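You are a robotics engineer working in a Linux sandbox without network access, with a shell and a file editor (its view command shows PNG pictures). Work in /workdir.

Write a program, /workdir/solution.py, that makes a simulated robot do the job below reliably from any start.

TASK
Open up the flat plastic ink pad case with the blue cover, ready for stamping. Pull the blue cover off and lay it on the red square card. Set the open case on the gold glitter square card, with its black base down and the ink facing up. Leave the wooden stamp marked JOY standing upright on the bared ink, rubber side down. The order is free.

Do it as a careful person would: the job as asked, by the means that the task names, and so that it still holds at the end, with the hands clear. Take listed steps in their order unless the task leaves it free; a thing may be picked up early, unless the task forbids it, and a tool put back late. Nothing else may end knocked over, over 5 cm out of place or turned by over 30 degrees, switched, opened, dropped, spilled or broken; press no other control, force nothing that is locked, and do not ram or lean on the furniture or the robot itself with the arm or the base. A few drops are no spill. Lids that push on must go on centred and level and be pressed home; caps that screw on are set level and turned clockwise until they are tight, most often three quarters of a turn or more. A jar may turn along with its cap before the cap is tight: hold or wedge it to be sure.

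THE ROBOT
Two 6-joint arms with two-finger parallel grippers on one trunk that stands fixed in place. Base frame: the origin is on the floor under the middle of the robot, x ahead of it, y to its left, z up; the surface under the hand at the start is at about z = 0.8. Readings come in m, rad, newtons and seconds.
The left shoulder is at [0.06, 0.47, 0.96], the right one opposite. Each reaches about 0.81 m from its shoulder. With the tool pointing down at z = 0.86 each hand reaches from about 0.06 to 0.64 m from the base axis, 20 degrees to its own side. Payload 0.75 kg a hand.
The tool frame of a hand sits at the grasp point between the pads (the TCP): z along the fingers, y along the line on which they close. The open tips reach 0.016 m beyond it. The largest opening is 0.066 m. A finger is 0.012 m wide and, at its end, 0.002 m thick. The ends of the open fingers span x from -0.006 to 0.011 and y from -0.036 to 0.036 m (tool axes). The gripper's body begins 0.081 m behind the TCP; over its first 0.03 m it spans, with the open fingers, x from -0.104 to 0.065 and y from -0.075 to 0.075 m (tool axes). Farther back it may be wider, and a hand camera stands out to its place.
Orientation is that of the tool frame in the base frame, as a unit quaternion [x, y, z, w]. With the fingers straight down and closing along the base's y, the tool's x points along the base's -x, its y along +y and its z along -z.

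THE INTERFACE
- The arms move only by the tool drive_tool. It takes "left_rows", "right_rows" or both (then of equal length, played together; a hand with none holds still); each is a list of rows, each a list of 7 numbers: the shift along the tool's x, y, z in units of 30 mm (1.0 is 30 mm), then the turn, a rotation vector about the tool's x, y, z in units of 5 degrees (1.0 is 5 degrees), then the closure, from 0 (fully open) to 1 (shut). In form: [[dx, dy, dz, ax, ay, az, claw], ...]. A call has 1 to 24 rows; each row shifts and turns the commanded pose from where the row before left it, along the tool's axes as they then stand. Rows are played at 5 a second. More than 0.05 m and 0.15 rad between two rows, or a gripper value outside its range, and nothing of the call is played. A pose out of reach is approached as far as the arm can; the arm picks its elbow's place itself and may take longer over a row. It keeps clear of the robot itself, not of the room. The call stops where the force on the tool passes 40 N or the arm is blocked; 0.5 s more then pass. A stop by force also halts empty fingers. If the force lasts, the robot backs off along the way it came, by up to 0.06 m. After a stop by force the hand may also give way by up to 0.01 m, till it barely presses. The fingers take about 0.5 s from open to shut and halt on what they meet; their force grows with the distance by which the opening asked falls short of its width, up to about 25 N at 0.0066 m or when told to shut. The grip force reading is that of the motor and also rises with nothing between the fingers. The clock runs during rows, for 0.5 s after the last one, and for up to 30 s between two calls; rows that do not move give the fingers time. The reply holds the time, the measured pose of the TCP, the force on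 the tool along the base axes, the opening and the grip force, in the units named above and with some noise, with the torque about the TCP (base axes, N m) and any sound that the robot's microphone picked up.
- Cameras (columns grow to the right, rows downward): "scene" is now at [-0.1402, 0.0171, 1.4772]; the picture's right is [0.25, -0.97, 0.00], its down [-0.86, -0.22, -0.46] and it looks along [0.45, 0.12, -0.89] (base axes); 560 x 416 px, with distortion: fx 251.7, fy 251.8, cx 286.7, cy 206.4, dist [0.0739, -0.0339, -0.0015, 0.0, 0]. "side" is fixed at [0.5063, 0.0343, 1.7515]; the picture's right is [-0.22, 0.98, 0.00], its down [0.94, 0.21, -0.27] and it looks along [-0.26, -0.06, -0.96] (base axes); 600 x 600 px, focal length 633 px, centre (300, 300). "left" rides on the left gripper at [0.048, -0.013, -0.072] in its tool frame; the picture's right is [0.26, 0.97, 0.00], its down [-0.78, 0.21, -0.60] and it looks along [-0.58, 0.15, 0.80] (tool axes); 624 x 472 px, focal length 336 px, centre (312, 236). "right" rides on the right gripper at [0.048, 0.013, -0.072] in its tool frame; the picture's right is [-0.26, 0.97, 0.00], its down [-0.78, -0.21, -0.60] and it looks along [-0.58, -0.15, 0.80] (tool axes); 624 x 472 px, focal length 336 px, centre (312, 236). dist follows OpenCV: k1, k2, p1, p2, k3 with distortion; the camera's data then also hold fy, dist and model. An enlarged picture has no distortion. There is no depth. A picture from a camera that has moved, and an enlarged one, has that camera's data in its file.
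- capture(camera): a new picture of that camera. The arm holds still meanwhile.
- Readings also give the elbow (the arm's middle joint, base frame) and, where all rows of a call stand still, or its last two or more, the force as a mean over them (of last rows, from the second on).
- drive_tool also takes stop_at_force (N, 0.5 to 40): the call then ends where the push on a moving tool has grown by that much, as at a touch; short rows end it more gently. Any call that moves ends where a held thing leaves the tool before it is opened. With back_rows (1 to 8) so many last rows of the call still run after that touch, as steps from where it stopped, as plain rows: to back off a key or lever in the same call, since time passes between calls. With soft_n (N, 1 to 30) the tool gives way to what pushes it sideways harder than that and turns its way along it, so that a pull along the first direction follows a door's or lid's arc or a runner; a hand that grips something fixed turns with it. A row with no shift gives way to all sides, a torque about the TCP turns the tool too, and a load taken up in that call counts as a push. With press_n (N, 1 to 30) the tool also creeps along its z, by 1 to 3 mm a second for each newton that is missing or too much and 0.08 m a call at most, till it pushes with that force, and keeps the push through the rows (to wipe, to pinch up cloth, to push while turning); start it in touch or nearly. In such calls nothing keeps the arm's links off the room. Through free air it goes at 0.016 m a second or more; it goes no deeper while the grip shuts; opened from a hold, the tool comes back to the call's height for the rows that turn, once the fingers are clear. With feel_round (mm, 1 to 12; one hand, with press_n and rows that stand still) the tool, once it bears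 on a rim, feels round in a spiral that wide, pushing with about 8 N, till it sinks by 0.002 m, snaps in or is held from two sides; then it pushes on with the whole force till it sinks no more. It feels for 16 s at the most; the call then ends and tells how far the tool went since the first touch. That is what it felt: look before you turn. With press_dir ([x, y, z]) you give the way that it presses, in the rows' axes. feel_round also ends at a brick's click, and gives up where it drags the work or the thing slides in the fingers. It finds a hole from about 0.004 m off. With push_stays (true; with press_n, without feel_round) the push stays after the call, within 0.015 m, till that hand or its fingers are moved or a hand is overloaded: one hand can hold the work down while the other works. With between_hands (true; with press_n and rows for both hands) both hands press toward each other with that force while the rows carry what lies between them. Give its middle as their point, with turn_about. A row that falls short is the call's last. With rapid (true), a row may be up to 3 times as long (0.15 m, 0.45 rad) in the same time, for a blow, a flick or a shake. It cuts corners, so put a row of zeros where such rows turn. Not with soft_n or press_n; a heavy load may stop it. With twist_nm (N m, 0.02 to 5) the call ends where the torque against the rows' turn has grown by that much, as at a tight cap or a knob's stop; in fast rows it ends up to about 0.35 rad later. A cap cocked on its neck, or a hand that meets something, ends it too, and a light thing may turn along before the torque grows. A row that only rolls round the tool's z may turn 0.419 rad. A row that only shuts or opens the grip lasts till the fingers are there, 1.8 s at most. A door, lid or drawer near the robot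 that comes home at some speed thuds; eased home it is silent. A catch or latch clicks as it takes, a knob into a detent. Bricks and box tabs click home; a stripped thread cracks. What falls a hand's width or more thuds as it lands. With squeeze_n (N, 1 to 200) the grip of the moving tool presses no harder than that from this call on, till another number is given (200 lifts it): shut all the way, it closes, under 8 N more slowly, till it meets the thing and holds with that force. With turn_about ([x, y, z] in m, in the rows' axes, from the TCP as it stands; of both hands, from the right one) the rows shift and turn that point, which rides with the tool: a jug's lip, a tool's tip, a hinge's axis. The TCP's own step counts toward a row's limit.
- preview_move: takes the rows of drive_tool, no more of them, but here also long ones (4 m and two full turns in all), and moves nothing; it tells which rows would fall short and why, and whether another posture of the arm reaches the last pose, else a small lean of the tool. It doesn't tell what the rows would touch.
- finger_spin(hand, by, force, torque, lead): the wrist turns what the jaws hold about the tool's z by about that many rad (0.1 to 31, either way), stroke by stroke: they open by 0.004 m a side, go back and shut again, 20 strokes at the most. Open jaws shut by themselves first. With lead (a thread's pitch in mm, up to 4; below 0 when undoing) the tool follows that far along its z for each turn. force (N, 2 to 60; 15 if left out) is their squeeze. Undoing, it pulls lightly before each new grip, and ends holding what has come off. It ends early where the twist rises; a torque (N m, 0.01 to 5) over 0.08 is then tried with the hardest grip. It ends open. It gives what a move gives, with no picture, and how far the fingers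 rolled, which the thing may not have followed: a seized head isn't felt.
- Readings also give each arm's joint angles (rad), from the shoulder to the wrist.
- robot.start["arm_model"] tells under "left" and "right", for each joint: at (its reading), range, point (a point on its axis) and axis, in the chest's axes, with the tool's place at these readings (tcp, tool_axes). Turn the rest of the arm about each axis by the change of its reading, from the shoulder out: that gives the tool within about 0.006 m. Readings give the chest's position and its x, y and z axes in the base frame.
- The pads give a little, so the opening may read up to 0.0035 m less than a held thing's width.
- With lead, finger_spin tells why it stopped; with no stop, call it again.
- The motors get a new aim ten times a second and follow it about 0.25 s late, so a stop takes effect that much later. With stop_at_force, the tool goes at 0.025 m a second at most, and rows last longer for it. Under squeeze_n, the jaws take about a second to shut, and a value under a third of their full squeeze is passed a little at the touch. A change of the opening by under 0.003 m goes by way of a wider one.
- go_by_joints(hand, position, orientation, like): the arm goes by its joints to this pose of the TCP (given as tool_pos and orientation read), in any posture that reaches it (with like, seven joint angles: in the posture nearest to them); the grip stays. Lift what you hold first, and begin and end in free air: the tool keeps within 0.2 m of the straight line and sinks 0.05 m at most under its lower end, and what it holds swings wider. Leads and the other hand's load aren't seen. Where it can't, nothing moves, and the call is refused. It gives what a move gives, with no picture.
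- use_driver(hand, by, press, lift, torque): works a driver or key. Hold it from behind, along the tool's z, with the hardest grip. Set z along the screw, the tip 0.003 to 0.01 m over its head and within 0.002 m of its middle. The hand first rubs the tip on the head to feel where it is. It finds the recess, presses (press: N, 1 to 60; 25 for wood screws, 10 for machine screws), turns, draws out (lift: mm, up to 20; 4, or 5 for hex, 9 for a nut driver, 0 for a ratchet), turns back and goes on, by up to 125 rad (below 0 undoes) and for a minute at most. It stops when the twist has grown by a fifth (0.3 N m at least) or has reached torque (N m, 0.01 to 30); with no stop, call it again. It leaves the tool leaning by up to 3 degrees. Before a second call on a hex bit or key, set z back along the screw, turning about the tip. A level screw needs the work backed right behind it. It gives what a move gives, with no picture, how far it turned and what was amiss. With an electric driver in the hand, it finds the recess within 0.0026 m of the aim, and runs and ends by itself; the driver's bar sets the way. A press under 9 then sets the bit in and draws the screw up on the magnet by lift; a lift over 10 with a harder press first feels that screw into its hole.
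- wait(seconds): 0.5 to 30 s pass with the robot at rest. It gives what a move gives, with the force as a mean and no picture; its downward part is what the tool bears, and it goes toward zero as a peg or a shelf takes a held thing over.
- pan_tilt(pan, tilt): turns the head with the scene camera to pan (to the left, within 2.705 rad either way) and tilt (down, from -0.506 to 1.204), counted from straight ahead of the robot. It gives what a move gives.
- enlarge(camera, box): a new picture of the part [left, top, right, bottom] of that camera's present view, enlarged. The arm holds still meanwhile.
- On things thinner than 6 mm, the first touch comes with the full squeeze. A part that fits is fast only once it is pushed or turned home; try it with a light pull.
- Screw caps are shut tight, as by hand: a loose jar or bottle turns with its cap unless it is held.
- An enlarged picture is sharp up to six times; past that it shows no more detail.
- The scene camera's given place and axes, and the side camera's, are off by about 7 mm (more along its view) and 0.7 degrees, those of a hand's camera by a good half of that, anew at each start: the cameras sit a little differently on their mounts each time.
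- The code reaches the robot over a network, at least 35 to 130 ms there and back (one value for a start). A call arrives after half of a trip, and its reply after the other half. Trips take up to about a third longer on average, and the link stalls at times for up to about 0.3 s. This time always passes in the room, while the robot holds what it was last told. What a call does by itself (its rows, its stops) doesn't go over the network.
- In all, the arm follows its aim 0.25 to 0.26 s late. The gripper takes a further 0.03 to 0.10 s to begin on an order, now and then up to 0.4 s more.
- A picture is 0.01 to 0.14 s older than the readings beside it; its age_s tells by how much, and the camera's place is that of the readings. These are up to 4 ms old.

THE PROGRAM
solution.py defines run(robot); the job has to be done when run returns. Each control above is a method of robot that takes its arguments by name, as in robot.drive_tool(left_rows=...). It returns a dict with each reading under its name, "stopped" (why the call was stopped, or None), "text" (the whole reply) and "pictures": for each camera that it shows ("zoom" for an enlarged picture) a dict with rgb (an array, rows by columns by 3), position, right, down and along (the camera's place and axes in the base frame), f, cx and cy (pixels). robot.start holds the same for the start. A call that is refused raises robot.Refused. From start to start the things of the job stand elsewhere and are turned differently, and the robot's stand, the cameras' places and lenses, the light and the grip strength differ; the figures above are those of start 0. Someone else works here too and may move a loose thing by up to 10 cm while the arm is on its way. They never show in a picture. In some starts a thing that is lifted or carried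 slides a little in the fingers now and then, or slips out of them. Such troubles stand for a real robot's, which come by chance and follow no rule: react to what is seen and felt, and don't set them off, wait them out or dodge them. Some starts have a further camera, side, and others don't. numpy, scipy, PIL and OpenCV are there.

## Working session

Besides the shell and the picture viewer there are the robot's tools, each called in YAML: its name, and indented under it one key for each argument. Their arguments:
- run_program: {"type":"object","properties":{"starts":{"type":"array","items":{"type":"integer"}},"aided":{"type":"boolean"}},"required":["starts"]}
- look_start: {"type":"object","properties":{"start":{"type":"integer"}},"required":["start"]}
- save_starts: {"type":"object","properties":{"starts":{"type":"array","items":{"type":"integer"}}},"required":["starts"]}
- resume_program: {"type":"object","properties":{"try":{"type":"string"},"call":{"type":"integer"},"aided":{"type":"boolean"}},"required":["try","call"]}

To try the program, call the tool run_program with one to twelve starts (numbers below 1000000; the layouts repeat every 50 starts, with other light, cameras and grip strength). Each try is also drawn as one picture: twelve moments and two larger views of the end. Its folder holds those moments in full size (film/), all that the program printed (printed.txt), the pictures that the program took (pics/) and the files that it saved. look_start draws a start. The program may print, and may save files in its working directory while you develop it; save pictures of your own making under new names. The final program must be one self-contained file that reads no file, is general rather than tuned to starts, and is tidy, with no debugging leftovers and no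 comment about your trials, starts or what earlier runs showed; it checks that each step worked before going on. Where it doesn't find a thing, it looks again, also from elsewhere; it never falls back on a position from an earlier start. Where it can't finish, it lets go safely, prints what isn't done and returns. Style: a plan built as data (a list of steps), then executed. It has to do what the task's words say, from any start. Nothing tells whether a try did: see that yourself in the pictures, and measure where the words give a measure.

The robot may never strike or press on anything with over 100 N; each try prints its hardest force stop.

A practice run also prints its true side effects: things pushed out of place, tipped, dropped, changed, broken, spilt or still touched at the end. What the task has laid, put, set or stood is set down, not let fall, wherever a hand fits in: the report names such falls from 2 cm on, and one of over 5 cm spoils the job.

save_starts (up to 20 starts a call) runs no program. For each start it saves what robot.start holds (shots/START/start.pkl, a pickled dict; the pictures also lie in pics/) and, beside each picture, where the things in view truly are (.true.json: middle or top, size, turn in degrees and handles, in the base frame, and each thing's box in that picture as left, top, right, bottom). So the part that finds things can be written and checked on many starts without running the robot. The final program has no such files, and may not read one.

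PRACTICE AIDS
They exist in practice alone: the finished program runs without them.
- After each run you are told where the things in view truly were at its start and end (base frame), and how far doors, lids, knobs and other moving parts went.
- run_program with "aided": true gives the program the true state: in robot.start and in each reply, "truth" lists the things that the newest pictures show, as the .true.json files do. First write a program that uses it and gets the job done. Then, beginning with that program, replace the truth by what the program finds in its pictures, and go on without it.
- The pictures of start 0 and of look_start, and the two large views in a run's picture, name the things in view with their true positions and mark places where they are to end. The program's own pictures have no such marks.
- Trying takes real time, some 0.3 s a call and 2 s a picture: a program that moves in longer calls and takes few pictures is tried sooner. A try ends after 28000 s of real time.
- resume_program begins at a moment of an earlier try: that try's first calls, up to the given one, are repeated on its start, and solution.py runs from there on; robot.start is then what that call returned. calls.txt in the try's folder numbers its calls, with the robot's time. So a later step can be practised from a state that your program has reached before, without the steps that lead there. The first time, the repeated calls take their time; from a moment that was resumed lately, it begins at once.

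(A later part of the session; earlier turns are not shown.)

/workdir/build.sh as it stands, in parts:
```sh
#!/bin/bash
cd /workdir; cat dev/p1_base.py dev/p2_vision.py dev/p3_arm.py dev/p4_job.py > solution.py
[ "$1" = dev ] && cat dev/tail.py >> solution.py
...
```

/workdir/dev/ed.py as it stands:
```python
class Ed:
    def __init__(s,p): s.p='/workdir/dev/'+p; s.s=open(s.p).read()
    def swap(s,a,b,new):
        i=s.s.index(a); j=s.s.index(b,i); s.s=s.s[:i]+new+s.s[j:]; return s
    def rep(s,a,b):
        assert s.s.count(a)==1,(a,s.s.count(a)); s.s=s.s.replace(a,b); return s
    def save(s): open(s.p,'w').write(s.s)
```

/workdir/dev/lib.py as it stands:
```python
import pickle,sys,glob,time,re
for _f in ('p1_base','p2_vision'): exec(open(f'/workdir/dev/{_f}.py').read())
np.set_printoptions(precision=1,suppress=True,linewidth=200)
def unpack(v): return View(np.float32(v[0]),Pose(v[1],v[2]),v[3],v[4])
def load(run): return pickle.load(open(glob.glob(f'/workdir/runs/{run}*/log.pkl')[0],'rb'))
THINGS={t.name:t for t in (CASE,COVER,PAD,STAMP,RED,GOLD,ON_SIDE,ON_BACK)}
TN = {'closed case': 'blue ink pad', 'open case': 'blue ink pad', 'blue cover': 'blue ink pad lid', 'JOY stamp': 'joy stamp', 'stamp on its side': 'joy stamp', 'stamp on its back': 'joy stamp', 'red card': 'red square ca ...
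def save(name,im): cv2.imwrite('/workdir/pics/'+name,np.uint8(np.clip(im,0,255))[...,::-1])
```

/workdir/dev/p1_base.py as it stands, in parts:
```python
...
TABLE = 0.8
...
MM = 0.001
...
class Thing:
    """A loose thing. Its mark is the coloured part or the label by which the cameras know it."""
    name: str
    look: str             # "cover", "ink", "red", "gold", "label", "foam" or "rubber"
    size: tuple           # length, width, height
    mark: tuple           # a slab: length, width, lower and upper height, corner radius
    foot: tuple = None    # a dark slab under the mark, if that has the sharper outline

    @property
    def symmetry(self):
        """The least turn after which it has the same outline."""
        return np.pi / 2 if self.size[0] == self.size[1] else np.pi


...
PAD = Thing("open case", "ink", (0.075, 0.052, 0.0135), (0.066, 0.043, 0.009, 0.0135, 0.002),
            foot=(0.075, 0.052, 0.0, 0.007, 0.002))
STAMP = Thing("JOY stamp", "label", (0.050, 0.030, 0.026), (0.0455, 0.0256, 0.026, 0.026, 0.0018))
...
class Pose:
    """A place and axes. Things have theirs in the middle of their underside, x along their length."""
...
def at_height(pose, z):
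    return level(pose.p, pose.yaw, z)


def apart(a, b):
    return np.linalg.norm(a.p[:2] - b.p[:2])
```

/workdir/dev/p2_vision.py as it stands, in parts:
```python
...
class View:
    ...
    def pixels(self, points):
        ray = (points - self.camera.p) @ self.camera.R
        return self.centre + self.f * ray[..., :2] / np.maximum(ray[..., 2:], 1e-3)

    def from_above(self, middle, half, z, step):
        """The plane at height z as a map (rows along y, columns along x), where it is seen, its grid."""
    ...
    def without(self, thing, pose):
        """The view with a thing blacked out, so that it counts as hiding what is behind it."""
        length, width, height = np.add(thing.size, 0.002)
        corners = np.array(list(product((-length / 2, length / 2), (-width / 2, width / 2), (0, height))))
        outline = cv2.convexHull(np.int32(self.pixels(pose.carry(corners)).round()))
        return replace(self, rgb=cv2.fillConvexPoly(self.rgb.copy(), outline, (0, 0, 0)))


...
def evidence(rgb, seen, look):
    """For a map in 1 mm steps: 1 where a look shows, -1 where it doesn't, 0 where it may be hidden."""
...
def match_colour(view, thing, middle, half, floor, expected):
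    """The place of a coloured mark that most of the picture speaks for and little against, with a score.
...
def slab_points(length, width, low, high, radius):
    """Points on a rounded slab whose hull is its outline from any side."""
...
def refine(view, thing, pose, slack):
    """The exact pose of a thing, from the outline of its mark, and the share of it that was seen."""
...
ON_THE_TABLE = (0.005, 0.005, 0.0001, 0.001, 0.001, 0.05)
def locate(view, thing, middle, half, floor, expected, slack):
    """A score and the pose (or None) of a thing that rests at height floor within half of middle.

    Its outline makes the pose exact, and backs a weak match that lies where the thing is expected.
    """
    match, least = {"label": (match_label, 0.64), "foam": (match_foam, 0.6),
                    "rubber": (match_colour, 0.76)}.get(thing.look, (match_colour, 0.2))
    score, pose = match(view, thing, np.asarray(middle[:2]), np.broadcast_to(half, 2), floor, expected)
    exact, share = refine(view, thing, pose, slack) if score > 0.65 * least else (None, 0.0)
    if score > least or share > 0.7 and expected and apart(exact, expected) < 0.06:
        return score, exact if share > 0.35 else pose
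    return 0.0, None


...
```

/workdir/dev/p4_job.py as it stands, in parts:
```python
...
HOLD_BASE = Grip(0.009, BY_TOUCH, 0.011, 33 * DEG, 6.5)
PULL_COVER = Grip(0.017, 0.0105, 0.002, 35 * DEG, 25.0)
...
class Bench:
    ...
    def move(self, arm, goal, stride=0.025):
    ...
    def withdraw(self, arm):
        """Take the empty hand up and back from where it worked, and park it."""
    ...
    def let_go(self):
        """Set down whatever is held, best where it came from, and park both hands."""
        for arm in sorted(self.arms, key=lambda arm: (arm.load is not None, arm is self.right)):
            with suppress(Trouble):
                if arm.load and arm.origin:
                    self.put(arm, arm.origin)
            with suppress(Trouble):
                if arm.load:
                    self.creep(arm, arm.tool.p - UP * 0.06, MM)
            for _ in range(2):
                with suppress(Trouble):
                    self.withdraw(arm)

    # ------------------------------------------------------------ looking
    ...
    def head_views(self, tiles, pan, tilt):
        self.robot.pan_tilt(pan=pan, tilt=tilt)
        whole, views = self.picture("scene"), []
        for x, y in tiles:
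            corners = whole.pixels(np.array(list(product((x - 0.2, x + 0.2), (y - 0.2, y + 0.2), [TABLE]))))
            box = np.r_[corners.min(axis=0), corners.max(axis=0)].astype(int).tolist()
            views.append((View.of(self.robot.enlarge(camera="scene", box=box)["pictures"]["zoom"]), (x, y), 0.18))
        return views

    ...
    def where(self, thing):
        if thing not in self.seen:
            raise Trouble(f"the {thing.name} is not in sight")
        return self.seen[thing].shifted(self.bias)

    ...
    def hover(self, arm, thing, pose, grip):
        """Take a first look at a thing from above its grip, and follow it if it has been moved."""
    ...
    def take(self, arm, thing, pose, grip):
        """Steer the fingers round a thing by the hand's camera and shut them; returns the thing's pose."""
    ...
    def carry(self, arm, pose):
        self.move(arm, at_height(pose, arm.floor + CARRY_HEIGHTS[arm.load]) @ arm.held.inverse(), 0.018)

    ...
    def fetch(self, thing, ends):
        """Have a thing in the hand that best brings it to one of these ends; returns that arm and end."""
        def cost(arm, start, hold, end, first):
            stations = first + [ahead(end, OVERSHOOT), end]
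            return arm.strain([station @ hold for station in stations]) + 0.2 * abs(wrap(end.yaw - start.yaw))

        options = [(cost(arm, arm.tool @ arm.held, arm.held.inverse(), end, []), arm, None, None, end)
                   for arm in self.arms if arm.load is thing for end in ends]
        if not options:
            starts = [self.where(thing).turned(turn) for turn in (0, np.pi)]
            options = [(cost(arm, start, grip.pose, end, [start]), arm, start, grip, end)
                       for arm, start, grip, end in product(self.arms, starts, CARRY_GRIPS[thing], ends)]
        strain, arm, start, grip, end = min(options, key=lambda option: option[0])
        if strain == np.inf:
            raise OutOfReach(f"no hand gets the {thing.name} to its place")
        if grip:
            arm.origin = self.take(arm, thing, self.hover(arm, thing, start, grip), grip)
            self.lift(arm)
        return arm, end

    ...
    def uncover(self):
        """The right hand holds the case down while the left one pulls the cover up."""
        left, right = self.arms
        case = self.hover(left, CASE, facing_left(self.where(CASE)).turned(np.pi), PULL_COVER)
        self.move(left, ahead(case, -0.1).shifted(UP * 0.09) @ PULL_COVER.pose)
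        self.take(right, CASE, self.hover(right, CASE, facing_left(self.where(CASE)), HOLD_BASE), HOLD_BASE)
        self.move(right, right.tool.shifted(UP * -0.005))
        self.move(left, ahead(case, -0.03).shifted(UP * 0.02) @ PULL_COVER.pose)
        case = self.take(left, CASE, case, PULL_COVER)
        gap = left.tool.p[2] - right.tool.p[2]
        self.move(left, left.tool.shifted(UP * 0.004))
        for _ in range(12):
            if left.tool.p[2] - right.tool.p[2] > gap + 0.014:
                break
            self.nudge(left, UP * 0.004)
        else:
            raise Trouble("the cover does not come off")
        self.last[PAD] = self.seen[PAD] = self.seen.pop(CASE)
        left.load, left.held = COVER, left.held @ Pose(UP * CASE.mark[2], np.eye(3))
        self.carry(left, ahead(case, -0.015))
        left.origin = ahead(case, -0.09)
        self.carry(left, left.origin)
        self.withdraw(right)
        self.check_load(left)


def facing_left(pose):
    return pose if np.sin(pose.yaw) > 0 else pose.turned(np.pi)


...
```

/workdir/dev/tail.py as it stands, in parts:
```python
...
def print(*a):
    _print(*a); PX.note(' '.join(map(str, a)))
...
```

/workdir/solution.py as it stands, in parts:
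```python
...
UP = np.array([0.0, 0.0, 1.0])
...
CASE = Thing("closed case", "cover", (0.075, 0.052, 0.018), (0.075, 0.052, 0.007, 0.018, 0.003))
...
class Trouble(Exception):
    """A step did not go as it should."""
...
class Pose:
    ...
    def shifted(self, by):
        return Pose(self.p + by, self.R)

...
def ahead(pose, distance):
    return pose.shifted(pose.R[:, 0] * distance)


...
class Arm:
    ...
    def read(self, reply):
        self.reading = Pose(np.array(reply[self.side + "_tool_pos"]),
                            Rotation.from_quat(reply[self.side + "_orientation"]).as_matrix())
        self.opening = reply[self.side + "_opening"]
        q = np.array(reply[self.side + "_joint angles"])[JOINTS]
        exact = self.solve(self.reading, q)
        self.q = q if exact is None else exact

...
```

```bash
cd /workdir; n=$(grep -m1 -E "^ *[0-9]+ Step: stand the JOY" runs/026_start57/trace.txt | awk '{print $1}'); grep -E "^ *[0-9]+ " runs/026_start57/trace.txt | awk -v n=$n '$1>=n' | grep -v "HEAD \(gold\|red\|blue\)" | sed 's/| other.*//' | cut -c1-130
```

```text
145 HEAD JOY stamp [ 446.5 -222.5  800. ] yaw 93.0 tilt [0. 0.] | true [454, -212, 813] y94 t0
145 HEAD open case [358.9 -27.8 800. ] yaw 62.4 tilt [ 0. -0.] | true [365, -18, 807] y-118 t0
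145 Step: stand the JOY stamp on the ink
146   r  8 rows -> [ 450.7 -222.6  888.9] op 66.0 F [-11.7  -4.8   3. ] 
147 SEE r JOY stamp [ 460.8 -211.   807.1] yaw 93.2 tilt [0.3 1. ] | off [12.1  2.   7.1] | true [454, -212, 813] y94 t0
148   r  3 rows -> [ 462.7 -217.   861.8] op 48.4 F [-13.6  -5.    3.1] 
149   r  1 rows -> [ 463.9 -216.6  860.5] op 48.4 F [-4.  -2.8  4.9] 
150   r  1 rows -> [ 464.4 -216.8  858.2] op 48.4 F [-4.6 -3.7  4.9] 
151   r  1 rows -> [ 464.4 -216.4  857.4] op 48.4 F [ 2.6 -0.3  5.6] 
152 SEE r JOY stamp [ 460.3 -210.5  806.4] yaw 92.7 tilt [ 0.4 -3.2] | off [-0.9 -0.8 -0.9] | true [454, -212, 813] y94 t0
153   r  1 rows -> [ 463.1 -215.6  859.1] op 48.4 F [ 6.7  2.4 -8. ] 
154   r  2 rows -> [ 455.8 -219.4  855.8] op 48.4 F [15.2  6.  -6.4] 
155   r  1 rows -> [ 458.5 -219.1  858.7] op 48.4 F [-1.2  1.2 -9. ] 
156   r  1 rows -> [ 460.8 -219.6  859. ] op 48.4 F [ 3.2  1.5 -7.2] 
157   r  1 rows -> [ 458.2 -219.4  856.1] op 48.4 F [2.6 1.3 4.1] 
158 SEE r JOY stamp [ 461.3 -213.7  806.7] yaw 92.7 tilt [0.9 0.3] | off [ 0.7 -0.4  0.5] | true [454, -212, 813] y94 t0
159   r  3 rows -> [ 460.9 -219.3  833.3] op 48.4 F [-10.9  -2.8   4. ] 
160   r  1 rows -> [ 461.6 -220.8  831. ] op 48.4 F [-10.8  -3.3   4.8] 
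161   r  1 rows -> [ 462.3 -221.8  827.3] op 48.4 F [-11.5  -3.4   5.2] 
162 SEE r JOY stamp [ 461.3 -213.3  806.2] yaw 92.3 tilt [-0.4  0. ] | off [ 0.   0.5 -0.4] | true [454, -212, 813] y94 t0
163   r  3 rows -> [ 463.5 -222.   826.8] op 29.2 F [-7.1 -1.5  2.2] 
164   r  3 rows -> [ 462.2 -220.8  857.9] op 29.2 F [-0.5  0.7 -9.8] 
165 SEE r JOY stamp [ 458.8 -212.4  838.5] yaw 92.9 tilt [4.3 0.3] | off [-0.9 -0.5  1. ] | true [454, -211, 844] y94 t4
166   r 19 rows -> [300.9  71.5 857.8] op 29.2 F [ -7.1 -14.3   3.1] 
167 SEE r JOY stamp [300.5  80.7 838.3] yaw 89.9 tilt [-1.  0.] | off [0.9 0.6 0.1] | true [295, 85, 849] y91 t4
168   r  3 rows -> [298.7  70.9 831.9] op 29.2 F [0.6 2.4 5.7] 
169   r  1 rows -> [298.6  70.4 829.2] op 29.2 F [-1.4  0.2  5.4] 
170   r  1 rows -> [298.8  69.8 824.9] op 29.2 F [-3.9 -4.7  5. ] 
171   r  1 rows -> [298.9  69.8 823.2] op 29.2 F [ -6.4 -11.1   6.9] 
172   r  1 rows -> [299.2  70.3 822.9] op 29.2 F [ -7.1 -10.5   8.2] 
173   r  1 rows -> [299.8  70.8 822.4] op 29.2 F [ -9.1 -13.5   9.8] 
174   r  1 rows -> [300.1  71.6 822.2] op 29.2 F [ -6.3 -10.8  11.5] 
175   r  1 rows -> [300.6  71.8 822.4] op 29.2 F [-1.7 -4.  -1.9] 
176   r  3 rows -> [299.9  72.8 823.2] op 48.2 F [ 4.4  6.2 -0.8] 
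177   r  5 rows -> [294.1  52.  892.2] op 48.2 F [ 7.8 15.8 -6.3] 
178   r 14 rows -> [ 389.3 -329.6 1030.8] op 66.0 F [-12.3  -0.2  -3.9] 
183 HEAD JOY stamp [286.   73.7 800. ] yaw 91.6 tilt [ 0. -0.] | true [294, 84, 813] y91 t0
183 HEAD open case [358.8 -27.9 800. ] yaw 62.4 tilt [ 0. -0.] | true [365, -18, 807] y-118 t0
183 Step: stand the JOY stamp on the ink
184   l 12 rows -> [299.2  97.9 883.3] op 66.0 F [-6.6  9.2  2.4] 
185 SEE l JOY stamp [289.4  83.4 797.2] yaw -89.7 tilt [ 2.1 -1.7] | off [-11.3  -3.2  -2.8] | true [294, 84, 813] y91 t0
186   l  3 rows -> [293.6  89.8 849.9] op 47.6 F [-5.7  9.5  2.8] 
187   l  1 rows -> [292.2  91.4 845. ] op 47.6 F [1.5 0.2 3.8] 
188 SEE l JOY stamp [291.3  81.5 797.4] yaw -88.4 tilt [0.3 1. ] | off [-1.7  0.8 -0. ] | true [294, 84, 813] y91 t0
189   l  2 rows -> [291.5  94.8 821.2] op 47.6 F [ 1.3 -2.4  6.4] 
190   l  1 rows -> [291.1  95.6 816. ] op 47.6 F [-2.3  2.7  4.8] 
191 SEE l JOY stamp [290.6  83.1 797.2] yaw -88.6 tilt [-1.2 -0.6] | off [-1.   0.7 -0. ] | true [294, 84, 813] y91 t0
192   l  3 rows -> [291.5  95.2 815.8] op 29.2 F [-1.   3.4  5. ] 
193   l  3 rows -> [292.6  95.5 849.3] op 29.2 F [ -0.9  -1.2 -10.1] 
194 SEE l JOY stamp [292.8  83.5 831. ] yaw -88.5 tilt [-0.2 -0.5] | off [1.4 0.3 0.2] | true [296, 85, 846] y91 t0
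195   l 10 rows -> [349.7 -60.7 840.4] op 29.2 F [-13.2  19.    1.3] 
196 SEE l open case [362.7 -19.4 794.7] yaw -116.4 tilt [-0.  0.] | off [-10.9  -4.4  -2.6] | true [365, -18, 807] y-118 t0
197   l  1 rows -> [337.3 -65.5 835. ] op 29.2 F [ 17.8 -23.1  -4.9] 
198 SEE l open case [362.4 -20.9 797.1] yaw -117.5 tilt [-0.  0.] | off [-0.3 -1.4 -0.2] | true [365, -18, 807] y-118 t0
199   l  4 rows -> [366.   -9.3 836.7] op 29.2 F [ 15.5 -17.2  -6.5] 
200 SEE l JOY stamp [359.2 -18.8 817.1] yaw -117.9 tilt [ 0.8 -1.7] | off [-0.8  1.1 -1.4] | true [362, -18, 834] y61 t3
201   l  1 rows -> [367.   -8.6 831.9] op 29.2 F [-14.9  14.7   0.8] 
202   l  1 rows -> [367.5  -8.9 829.5] op 29.2 F [-10.5  10.8   4.3] 
203   l  1 rows -> [368.1  -9.5 829.3] op 29.2 F [-12.6  14.6   6.5] 
204   l  1 rows -> [368.3 -10.  829.2] op 29.2 F [-10.4  11.5   7.6] 
205   l  1 rows -> [368.3 -10.5 829.8] op 29.2 F [-9.4  9.9 -2. ] 
206   l  3 rows -> [368.6 -10.2 829.8] op 48.2 F [-8.8  9.1 -0.3] 
207   l  5 rows -> [379.7   7.  895.9] op 48.2 F [ 0.2 -0.5 -8.3] 
208   l 12 rows -> [ 387.5  324.9 1037.7] op 66.0 F [11.3 -3.1 -1. ] 
213 HEAD JOY stamp [356.8 -30.2 813.5] yaw 60.2 tilt [-0.  0.] | true [364, -20, 827] y60 t0
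213 HEAD open case [347. -20. 800.] yaw 61.0 tilt [0. 0.] | true [367, -18, 807] y-117 t0
213 Step: stand the JOY stamp on the ink
214   l 15 rows -> [365.5 -14.  897.4] op 66.0 F [-14.5  16.5  -1.5] 
215 SEE l JOY stamp [363.2 -22.3 809. ] yaw -118.2 tilt [ 0.5 -0.2] | off [-0.7  0.9 -4.5] | true [364, -20, 827] y60 t0
216   l  4 rows -> [369.9 -14.2 861.4] op 48.4 F [ 0.9 -2.7  6.3] 
217   l  1 rows -> [370.  -14.  858.7] op 48.4 F [ 2.5 -2.9  5.4] 
218 SEE l JOY stamp [362.  -22.  808.8] yaw -120.0 tilt [0.1 0.6] | off [-1.8  0.6 -0.2] | true [364, -20, 827] y60 t0
219   l  3 rows -> [367.1 -12.5 833.9] op 48.4 F [ 1.6 -3.4  5.5] 
220   l  1 rows -> [367.3 -12.9 830.7] op 48.4 F [ 2.7 -2.4  4.9] 
221 SEE l JOY stamp [361.4 -20.8 808.9] yaw -120.2 tilt [-1.1 -0.3] | off [-0.6  0.7  0.2] | true [364, -20, 827] y60 t0
222   l  3 rows -> [366.3 -12.5 826.9] op 29.2 F [-7.9  7.   2.4] 
223   l  2 rows -> [365.9 -10.9 838.5] op 29.2 F [-0.4 -0.7 -8.4] 
224 SEE l JOY stamp [360.  -18.6 820.7] yaw -120.5 tilt [-0.1 -0.9] | off [-0.5  0.5  0.1] | true [363, -18, 838] y60 t1
225   l  4 rows -> [331.4 -63.9 842.5] op 29.2 F [-7.2 11.3  1.5] 
226 SEE l open case [363.3 -19.8 795.7] yaw -118.8 tilt [-0.  0.] | off [ 9.2 -6.8  0.1] | true [365, -17, 807] y-118 t0
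227   l  1 rows -> [338.6 -67.2 843.1] op 29.2 F [-14.3  17.2   0.4] 
228 SEE l open case [363.6 -17.6 792.7] yaw -118.9 tilt [-0.  0.] | off [ 0.4  2.2 -2.9] | true [365, -17, 807] y-118 t0
229   l  4 rows -> [372.2  -7.9 838.1] op 29.2 F [ 15.5 -17.3  -5.2] 
230 SEE l JOY stamp [366.6 -15.6 816.3] yaw -118.7 tilt [ 0.4 -3.3] | off [ 0.1  0.5 -4.1] | true [370, -15, 833] y62 t3
231   l  2 rows -> [369.4  -7.2 836.6] op 29.2 F [ 15.4 -16.7  -5.7] 
232   l  1 rows -> [370.7  -8.2 836.8] op 29.2 F [-7.8  9.3  3.6] 
233   l  1 rows -> [371.   -8.5 836. ] op 29.2 F [ 3.2 -2.1  4.2] 
234   l  1 rows -> [370.6  -8.3 833.6] op 29.2 F [ 1.3 -1.3  4.3] 
235   l  1 rows -> [370.2  -8.2 831.3] op 29.2 F [ 2.6 -2.   5.7] 
236   l  1 rows -> [370.3  -9.  831.1] op 29.2 F [ 4.7 -1.5  7.1] 
237   l  1 rows -> [370.2  -9.5 830.8] op 29.2 F [ 4.  -0.5  9.3] 
238   l  1 rows -> [370.2  -9.8 830.7] op 29.2 F [ 3.5  0.  11.1] 
239   l  1 rows -> [370.2 -10.2 830.5] op 29.2 F [ 11.8 -11.6   0.2] 
240   l  3 rows -> [369.9  -8.7 828.8] op 48.0 F [ 1.5 -1.2 -1.7] 
241   l  5 rows -> [378.6  14.2 894.6] op 48.0 F [-0.4 -0.9 -8.3] 
242   l 12 rows -> [ 385.   328.1 1036. ] op 66.0 F [ 3.  -1.9 -7.1] 
247 HEAD JOY stamp [361.  -28.9 813.5] yaw 63.6 tilt [-0.  0.] | true [368, -19, 827] y63 t0
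247 HEAD open case [346. -21. 800.] yaw 62.0 tilt [0. 0.] | true [366, -18, 807] y-117 t0
247 Step: stand the JOY stamp on the ink
248   l 15 rows -> [372.3 -12.5 902.3] op 66.0 F [-13.6  14.7  -1.2] 
249 SEE l JOY stamp [366.2 -21.4 809.3] yaw -117.7 tilt [ 0.9 -0.2] | off [-1.7 -0.1 -4.2] | true [368, -19, 827] y63 t0
250   l  4 rows -> [371.4 -12.4 860.6] op 48.0 F [ 1.8 -1.6  4.6] 
251   l  1 rows -> [371.6 -12.6 858. ] op 48.0 F [ 2.  -2.2  5.2] 
252 SEE l JOY stamp [366.2 -20.7 809.2] yaw -116.4 tilt [0.3 0.7] | off [-1.7  1.1 -0.1] | true [368, -19, 827] y63 t0
253   l  2 rows -> [369.1  -9.4 831.3] op 48.0 F [ 2.7 -1.8  6. ] 
254 SEE l JOY stamp [365.9 -19.7 809.2] yaw -116.6 tilt [-1.2 -0.5] | off [-0.6  0.4  0.1] | true [368, -19, 827] y63 t0
255   l  3 rows -> [368.   -7.6 827.3] op 29.4 F [-4.4  4.8  3.5] 
256   l  2 rows -> [368.3  -7.  838.3] op 29.4 F [-0.9 -1.6 -9.5] 
257 SEE l JOY stamp [362.3 -16.5 820.6] yaw -116.6 tilt [ 0.  -0.9] | off [-3.3  2.7  0.3] | true [365, -16, 838] y63 t1
258   l  4 rows -> [329.9 -60.  840.9] op 29.2 F [-12.3  17.7   1.4] 
259 SEE l open case [358.2 -17.9 795.7] yaw -117.3 tilt [-0.  0.] | off [ 5.3 -4.5 -0.2] | true [361, -16, 807] y-117 t0
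260   l  4 rows -> [364.3  -8.6 837.7] op 29.2 F [ 14.1 -16.5  -5.9] 
261 SEE l JOY stamp [358.  -18.  819.9] yaw -117.4 tilt [ 0.3 -0.4] | off [-0.1  0.1 -0.1] | true [361, -17, 837] y62 t1
262   l  1 rows -> [362.9  -5.4 830.6] op 29.2 F [-8.2  9.   3.4] 
263   l  1 rows -> [365.8  -7.6 827.5] op 29.2 F [-13.9  14.4   1.6] 
264   l  1 rows -> [365.9  -8.3 826.6] op 29.2 F [ 9.4 -7.2  9.4] 
265   l  1 rows -> [365.9  -9.  826.6] op 29.2 F [ 8.3 -4.6 10.7] 
266   l  1 rows -> [365.9  -9.5 826.6] op 29.2 F [ 3.6 -2.9 10.2] 
267   l  1 rows -> [365.9  -9.8 827. ] op 29.2 F [-9.4  8.8 -0.7] 
268   l  3 rows -> [366.4 -10.  827.3] op 48.2 F [ 1.2 -1.1 -0.9] 
269   l  5 rows -> [378.7   9.6 896. ] op 48.2 F [ 1.3 -2.7 -7.5] 
270   l 12 rows -> [ 385.7  328.4 1034.3] op 66.0 F [13.7 -3.5  1.1] 
275 HEAD JOY stamp [355.3 -28.5 813.5] yaw 63.4 tilt [-0.  0.] | true [363, -18, 827] y62 t0
275 HEAD open case [356.  -27.9 800. ] yaw 62.3 tilt [ 0. -0.] | true [362, -18, 807] y-118 t0
275 All done.
275 RESULT blue ink pad lid [0. 0. 6.] yaw 0 tilt 0
275 RESULT blue ink pad [ 1. -3.  7.] yaw 2 tilt 0
275 RESULT joy stamp [ 1.  0. 20.] yaw 0 tilt 0
```

```bash
cd /workdir; cat > dev/t_pad.py <<'E'
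import sys; sys.path.insert(0,'/workdir/dev')
from lib import *
ims=[]
for a in sys.argv[1:]:
    run,n=a.split(':'); L=[e for e in load(run) if e[0]=='head']
    i=[k for k,e in enumerate(L) if e[1]==int(n)][0]; e=L[i]
    pad=Pose(*e[3]['open case']); st=Pose(*e[3]['JOY stamp']); before=[Pose(*x[3]['open case']) for x in L[:i] if 'open case' in x[3]][-1]
    for v,m,h in e[2]:
        if np.abs(pad.p[:2]-m).max()>h: continue
        v=unpack(v); w=v.without(STAMP,st)
        rgb,seen,grid=w.from_above(before.p[:2],(0.06,0.06),TABLE+0.011,MM)
        ev=evidence(rgb,seen,'ink')
        s,p=match_colour(w,PAD,np.array(m),np.array([h,h]),TABLE,before)
        x,share=refine(w,PAD,p,ON_THE_TABLE); y,share2=refine(w,PAD,before,ON_THE_TABLE)
        print(a,'score %.2f'%s,p.p*1000,'-> %.2f'%share,x.p*1000,'| from before',before.p*1000,'-> %.2f'%share2,y.p*1000)
        im=np.ascontiguousarray(np.uint8(v.rgb)); c=v.pixels(pad.p).astype(int); im=cv2.resize(im[c[1]-70:c[1]+50,c[0]-60:c[0]+60],None,fx=3,fy=3,interpolation=cv2.INTER_CUBIC)
        model=np.vstack([slab_points(*s) for s in (PAD.mark,PAD.foot)])
        for q,col in ((before,(255,0,255)),(x,(0,255,0))):
            cv2.polylines(im,[cv2.convexHull(np.int32(((v.pixels(q.carry(model))-c+(60,70))*3+1)*16))],True,col,1,cv2.LINE_AA,4)
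        up=lambda z: cv2.resize(np.float32(z[:120,:120]),(360,360),interpolation=cv2.INTER_NEAREST)
        if im.shape[:2]==(360,360): ims.append(np.vstack([im,up(rgb),up(np.dstack([(ev+1)*127]*3))]))
save('m.png',np.hstack(ims))
E
python3 dev/t_pad.py 026_start57:213 026_start57:247 026_start57:275 026_start50:164
```

```text
026_start57:213 score 0.36 [347. -20. 800.] -> 0.26 [347.2 -20.8 800. ] | from before [358.8 -27.9 800. ] -> 0.55 [360.2 -27.7 800. ]
026_start57:247 score 0.44 [346. -21. 800.] -> 0.22 [346.9 -21.9 800. ] | from before [347. -20. 800.] -> 0.24 [346.5 -21.6 800. ]
026_start57:275 score 0.40 [343. -21. 800.] -> 0.55 [356.  -27.9 800. ] | from before [346. -21. 800.] -> 0.55 [356.  -27.9 800. ]
026_start50:164 score 0.42 [346. -72. 800.] -> 0.57 [349.5 -76.2 800. ] | from before [349.2 -76.3 800. ] -> 0.57 [349.6 -76.3 800. ]
```

View /workdir/pics/m.png

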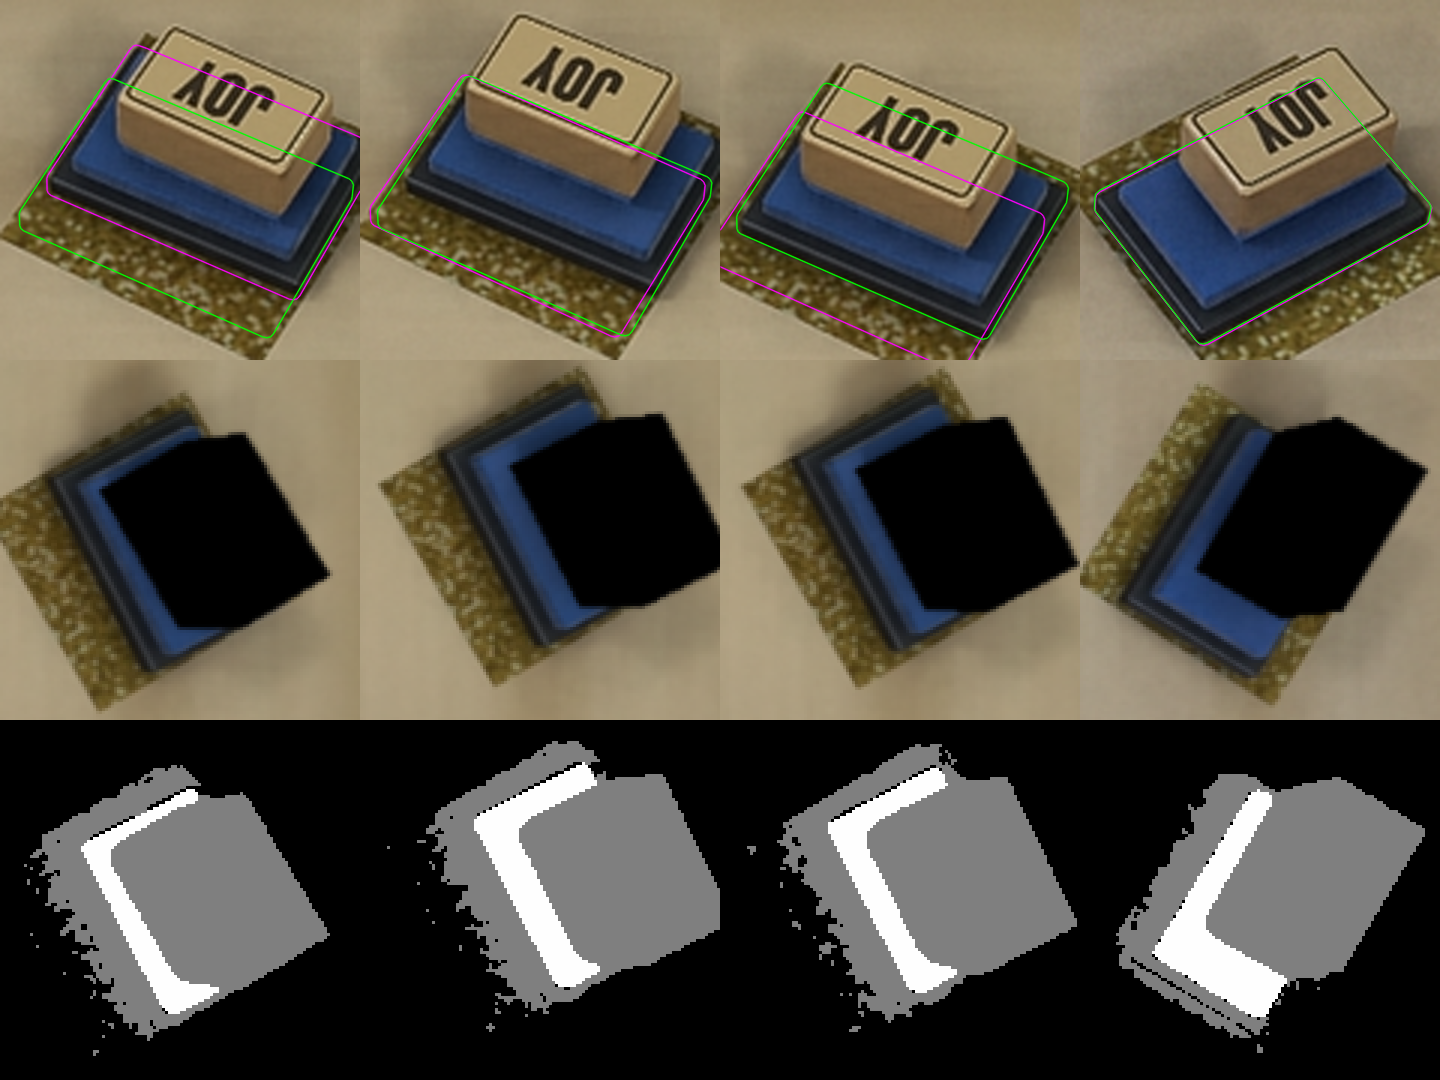

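```bash
cd /workdir; python3 - <<'E'
import sys; sys.path.insert(0,'dev')
from ed import Ed
e=Ed('p2_vision.py')
e.rep('''    exact, share = refine(view, thing, pose, slack) if score > 0.65 * least else (None, 0.0)
    if score > least''','''    if score < 0.65 * least:
        return 0.0, None
    exact, share = refine(view, thing, pose, slack)
    if share < 0.7 and expected and apart(pose, expected) < 0.025:
        second, its_share = refine(view, thing, at_height(expected, floor), slack)
        if its_share > share + 0.15:
            exact, share = second, its_share
    if score > least''')
e.save()
E
n=$(grep -m1 -E "^ *[0-9]+ Step: stand the JOY" runs/026_start54/trace.txt | awk '{print $1}'); grep -E "^ *[0-9]+ " runs/026_start54/trace.txt | awk -v n=$n '$1>=n' | grep -v "HEAD \(gold\|red\|blue\)" | grep -v "  [lr]  1 rows"| sed 's/| other.*//' | cut -c1-130; grep -B14 -A8 -m1 "Trouble" runs/026_start52/trace.txt | grep -v "HEAD \(gold\|red\|blue\|JOY\)" | cut -c1-130
```

```text
 97 HEAD JOY stamp [ 326.7 -266.6  800. ] yaw 148.8 tilt [ 0. -0.] | true [335, -260, 813] y149 t0
 97 HEAD open case [370.5 -64.1 800. ] yaw 126.6 tilt [ 0. -0.] | true [380, -57, 807] y-54 t0
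 97 Step: stand the JOY stamp on the ink
 98   r 11 rows -> [ 343.7 -262.1  887. ] op 66.0 F [-12.2  -5.    1. ] 
 99 SEE r JOY stamp [ 327.6 -248.8  796.5] yaw 148.2 tilt [-2.2  2.7] | off [-6.   8.3 -3.5] | true [326, -238, 813] y146 t0
100   r  4 rows -> [ 332.3 -249.8  850.2] op 47.9 F [2.9 0.2 5.5] 
102 SEE r JOY stamp None | off None | true [306, -197, 813] y149 t0
102 Trouble: the right hand does not see the JOY stamp
103   r  5 rows -> [ 351.  -260.6  916.9] op 47.9 F [-2.3  0.7 -8.2] 
104   r  9 rows -> [ 389.8 -331.  1032.2] op 66.0 F [ 1.3  0.8 -5.4] 
109 HEAD JOY stamp [ 297.6 -203.3  800. ] yaw 149.4 tilt [ 0. -0.] | true [306, -197, 813] y149 t0
109 HEAD open case [370.6 -64.1 800. ] yaw 126.7 tilt [ 0. -0.] | true [380, -57, 807] y-54 t0
109 Step: stand the JOY stamp on the ink
110   r 11 rows -> [ 304.5 -187.9  884.4] op 66.0 F [-11.2  -7.6  -0.9] 
111 SEE r JOY stamp [ 301.3 -195.3  797.2] yaw 150.3 tilt [3.7 0.2] | off [  6.4 -13.8  -2.8] | true [306, -197, 813] y149 t0
112   r  4 rows -> [ 313.5 -197.3  849.3] op 48.3 F [-12.3  -7.3   1.6] 
114 SEE r JOY stamp [ 305.4 -196.6  796.6] yaw 149.7 tilt [-0.8  1.5] | off [-1.4 -1.5 -0.6] | true [306, -197, 813] y149 t0
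115   r  2 rows -> [ 312.9 -200.   822.4] op 48.3 F [3.7 0.2 5.9] 
117 SEE r JOY stamp [ 304.7 -196.3  797.2] yaw 149.8 tilt [-0.7 -0.3] | off [-0.1 -1.   0.5] | true [306, -197, 813] y149 t0
118   r  3 rows -> [ 311.9 -199.8  818.4] op 29.2 F [ 1.3 -1.8  6.6] 
119   r  3 rows -> [ 312.3 -200.   850.1] op 29.2 F [-2.1 -1.7 -9.6] 
120 SEE r JOY stamp [ 304.6 -197.4  829.3] yaw 149.4 tilt [0.3 1.8] | off [-0.2 -0.8  0.4] | true [307, -197, 845] y149 t1
121   r 12 rows -> [336.6   6.5 851.1] op 0.0 F [10.1 11.5  2.6] 
121 Trouble: stopped in row 12 (right hand): the held thing left the tool; the commanded pose is now the measured one; the JOY sta
123   r  3 rows -> [336.6   6.5 851.3] op 66.0 F [3.7 3.6 0.4] 
124   r  5 rows -> [347.8 -11.8 916.8] op 66.0 F [-0.8 -0.7 -7.1] 
125   r 12 rows -> [ 388.  -329.2 1035.1] op 66.0 F [ 1.   0.7 -8.4] 
130 HEAD open case [370.6 -63.9 800. ] yaw 126.4 tilt [0. 0.] | true [380, -57, 807] y-54 t0
130 HEAD stamp on its side [342.8  -3.5 800. ] yaw -150.0 tilt [0. 0.] | true [354, 2, 815] y120 t90
130 Step: stand the stamp up if it has fallen over
131   l 15 rows -> [364.8  13.6 879.1] op 66.0 F [-23.5  22.3  -1.2] 
132 SEE l stamp on its side [354.7   9.2 800. ] yaw -150.0 tilt [0. 0.] | off [2.8 4.5 0. ] | true [354, 2, 815] y120 t90
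133   l  2 rows -> [365.7  16.6 849.3] op 66.0 F [ 6.4 -5.9  3.6] 
134   l  2 rows -> [361.3  19.2 850.2] op 66.0 F [-7.6  7.2 -5.7] 
136 SEE l stamp on its side [354.5   7.7 800. ] yaw -150.0 tilt [0. 0.] | off [-0.2 -1.5  0. ] | true [354, 2, 815] y120 t90
137   l  2 rows -> [365.9  14.9 829.6] op 66.0 F [ 3.2 -2.9  5. ] 
139 SEE l stamp on its side [354.2   7.3 800. ] yaw -149.0 tilt [0. 0.] | off [-0.3 -0.4  0. ] | true [354, 2, 815] y120 t90
140   l  3 rows -> [365.8  14.1 827.3] op 49.6 F [11.5 -8.   8.1] 
141   l  2 rows -> [368.5  18.6 836.6] op 49.6 F [-3.   3.7 -8.9] 
142   l 22 rows -> [351.3   3.8 848.2] op 49.6 F [-7.3 24.   1.5] 
152   l  3 rows -> [350.7   3.4 829.1] op 66.0 F [-0.4  0.7  0.5] 
153   l  5 rows -> [328.2  -9.3 885.7] op 66.0 F [ 0.   3.7 -7.9] 
154   l 20 rows -> [ 388.4  328.1 1034.8] op 66.0 F [16.7 -2.9  2.9] 
159 HEAD JOY stamp [341.9  -7.7 800. ] yaw 121.0 tilt [-0.  0.] | true [352, -1, 813] y120 t0
159 HEAD open case [372.6 -74.8 800. ] yaw 118.7 tilt [0. 0.] | true [382, -68, 807] y-62 t0
159 Step: stand the JOY stamp on the ink
160   r 15 rows -> [357.7  -4.2 884.3] op 66.0 F [-13.4 -15.8  -0.7] 
161 SEE r JOY stamp [349.7   4.5 797.7] yaw 120.4 tilt [ 1.  -0.7] | off [-4.2 -0.5 -2.3] | true [352, -1, 813] y120 t0
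162   r  3 rows -> [355.6  -3.7 849.9] op 48.6 F [2.6 2.7 4.4] 
164 SEE r JOY stamp [349.5   2.2 797.4] yaw 121.1 tilt [ 0.7 -1. ] | off [-1.7 -1.2 -0.1] | true [352, -1, 813] y120 t0
165   r  3 rows -> [354.3  -6.3 822.5] op 48.6 F [2.6 4.2 4.9] 
168 SEE r JOY stamp [349.1   0.5 797.4] yaw 121.2 tilt [-0.   0.2] | off [-1.  -0.8  0.2] | true [352, -1, 813] y120 t0
169   r  3 rows -> [354.4  -7.  817.9] op 29.2 F [0.9 1.3 5.4] 
170   r  3 rows -> [355.1  -8.4 845.1] op 29.2 F [-1.2 -0.9 -8.9] 
171 SEE r JOY stamp [349.   -0.4 825.4] yaw 121.1 tilt [0.7 1. ] | off [-0.8  0.6  0.9] | true [352, -2, 841] y120 t1
173 SEE r open case [380.7 -66.  796.5] yaw 119.0 tilt [ 0. -0.] | off [-3.9 -3.9 -0.9] | true [382, -69, 807] y-62 t0
174   r  4 rows -> [385.  -73.7 845.9] op 29.2 F [12.7 11.3 -6.5] 
175 SEE r JOY stamp [379.2 -65.7 826. ] yaw 118.8 tilt [ 0.4 -0. ] | off [-0.1 -0.6 -0.3] | true [382, -67, 842] y118 t0
183   r  3 rows -> [386.5 -73.2 831. ] op 47.9 F [ 0.6  1.5 -0.9] 
184   r  5 rows -> [397.1 -91.6 900.2] op 47.9 F [-2.2  0.2 -8.4] 
185   r 10 rows -> [ 390.3 -330.6 1033.5] op 66.0 F [ 4.5  1.  -4.5] 
190 HEAD JOY stamp [374.3 -73.1 813.5] yaw 117.2 tilt [-0.  0.] | true [384, -67, 827] y118 t0
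190 HEAD open case [373.2 -74.5 800. ] yaw 118.1 tilt [0. 0.] | true [382, -68, 807] y-62 t0
190 All done.
190 RESULT blue ink pad lid [-1.  0.  6.] yaw 0 tilt 0
190 RESULT blue ink pad [  3. -10.   7.] yaw -9 tilt 0
190 RESULT joy stamp [ 2.  1. 20.] yaw 0 tilt 0
 96   l  3 rows -> [329.2 232.7 817.2] op 66.0 F [-4.5  2.4 -1.4] | other z 1036.0 op 65.6 
 97   l  5 rows -> [348.9 242.2 884.2] op 66.0 F [-0.1 -0.4 -8.8] | other z 1036.2 op 65.6 
 98   l 11 rows -> [ 392.7  333.4 1031.1] op 66.0 F [ 2.5 -0.4 -6.9] | other z 1036.5 op 65.6 
103 HEAD open case [357.2  34.7 800. ] yaw 88.8 tilt [-0. -0.] | true [356, 41, 807] y-92 t0
103 Step: set the open case on the gold card
104   r 17 rows -> [348.8  39.2 885.4] op 65.6 F [-10.7 -16.    0.5] | other z 1034.7 op 66.0 
105 SEE r open case [354.   47.2 800.5] yaw 89.2 tilt [-0.2 -0.4] | off [5.6 0.8 0.5] | true [356, 41, 807] y-92 t0
106   r  4 rows -> [350.5  39.3 839. ] op 65.6 F [1.2 3.6 5.3] | other z 1035.0 op 66.0 
107   r  1 rows -> [352.   38.1 836.5] op 65.6 F [-0.5  2.3  4.9] | other z 1035.1 op 66.0 
108 SEE r open case [413.1  46.2 798.5] yaw 89.4 tilt [ 1.7 -0.2] | off [59.5 -0.3 -1.9] | true [416, 40, 807] y-92 t0
108 Trouble: the open case has been moved
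109   r  5 rows -> [351.1  14.8 900.3] op 65.6 F [11.2 15.3 -4. ] | other z 1035.6 op 66.0 
110   r 13 rows -> [ 389.6 -328.  1034.1] op 65.6 F [-0.5  0.7 -8.9] | other z 1036.0 op 66.0 
115 HEAD open case [417.1  34.7 800. ] yaw 89.1 tilt [-0. -0.] | true [416, 40, 807] y-92 t0
115 Step: set the open case on the gold card
```

```bash
cd /workdir; python3 - <<'E'
import sys; sys.path.insert(0,'dev')
from ed import Ed
e=Ed('p4_job.py')
e.rep('''        self.move(left, ahead(case, -0.1).shifted(UP * 0.09) @ PULL_COVER.pose)
        self.take(right, CASE, self.hover(right, CASE, facing_left(self.where(CASE)), HOLD_BASE), HOLD_BASE)
''','''        self.move(left, ahead(case, -0.16).shifted(UP * 0.09) @ PULL_COVER.pose)
        base = self.hover(right, CASE, facing_left(self.where(CASE)), HOLD_BASE)
        if apart(base, case) > 0.04:
            raise Trouble("the closed case has been moved")
        self.take(right, CASE, base, HOLD_BASE)
''')
e.rep('''        if grip:
            arm.origin''','''        if grip:
            self.let_go()
            arm.origin''')
e.rep('''        self.withdraw(arm)
        looks.append''','''        with suppress(Trouble):
            self.withdraw(arm)
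        looks.append''')
e.rep('''            box = np.r_[corners.min(axis=0), corners.max(axis=0)].astype(int).tolist()
''','''            corners = np.clip(corners, 0, whole.rgb.shape[1::-1]).astype(int)
            box = np.r_[corners.min(axis=0), corners.max(axis=0)].tolist()
''')
e.save()
E
cat build.sh; ./build.sh; awk 'length>120{print FILENAME": "FNR}' solution.py; python3 -m pyflakes solution.py 2>&1 | head -3; python3 - <<'E'
import ast,re,collections
src=open('/workdir/solution.py').read(); t=ast.parse(src)
words=collections.Counter(re.findall(r'[A-Za-z_]\w*',src))
names=set()
for n in ast.walk(t):
    if isinstance(n,(ast.FunctionDef,ast.ClassDef)): names.add(n.name)
    if isinstance(n,ast.Name) and isinstance(n.ctx,ast.Store): names.add(n.id)
    if isinstance(n,ast.Attribute) and isinstance(n.ctx,ast.Store): names.add(n.attr)
    if isinstance(n,ast.alias): names.add(n.asname or n.name)
    if isinstance(n,ast.arg): names.add(n.arg)
print([n for n in names if words[n]<2])
for f in ast.walk(t):
    if isinstance(f,ast.FunctionDef):
        st={n.id for n in ast.walk(f) if isinstance(n,ast.Name) and isinstance(n.ctx,ast.Store)}|{a.arg for a in f.args.args}
        ld={n.id for n in ast.walk(f) if isinstance(n,ast.Name) and isinstance(n.ctx,ast.Load)}
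        if st-ld-{'_','self'}: print(f.name,st-ld-{'_','self'})
print(words['tilt'], re.findall(r'\.tilt\b',src))
E
grep -h '"box"\|box' runs/026_start5*/calls.txt | head -6 | cut -c1-200
```

```text
#!/bin/bash
cd /workdir; cat dev/p1_base.py dev/p2_vision.py dev/p3_arm.py dev/p4_job.py > solution.py
[ "$1" = dev ] && cat dev/tail.py >> solution.py
python -c "import ast;ast.parse(open('solution.py').read())"; python -m pyflakes solution.py 2>/dev/null; wc -l solution.py
1110 solution.py
python3.13: No module named pyflakes
['run', '__matmul__']
4 []
```

```bash
cd /workdir; python3 - <<'E'
import sys; sys.path.insert(0,'dev')
from ed import Ed
e=Ed('p1_base.py')
e.rep('''
    @property
    def tilt(self):
        return np.arccos(np.clip(self.R[2, 2], -1, 1))
''','')
e.save()
E
./build.sh dev
```

```text
1174 solution.py
```

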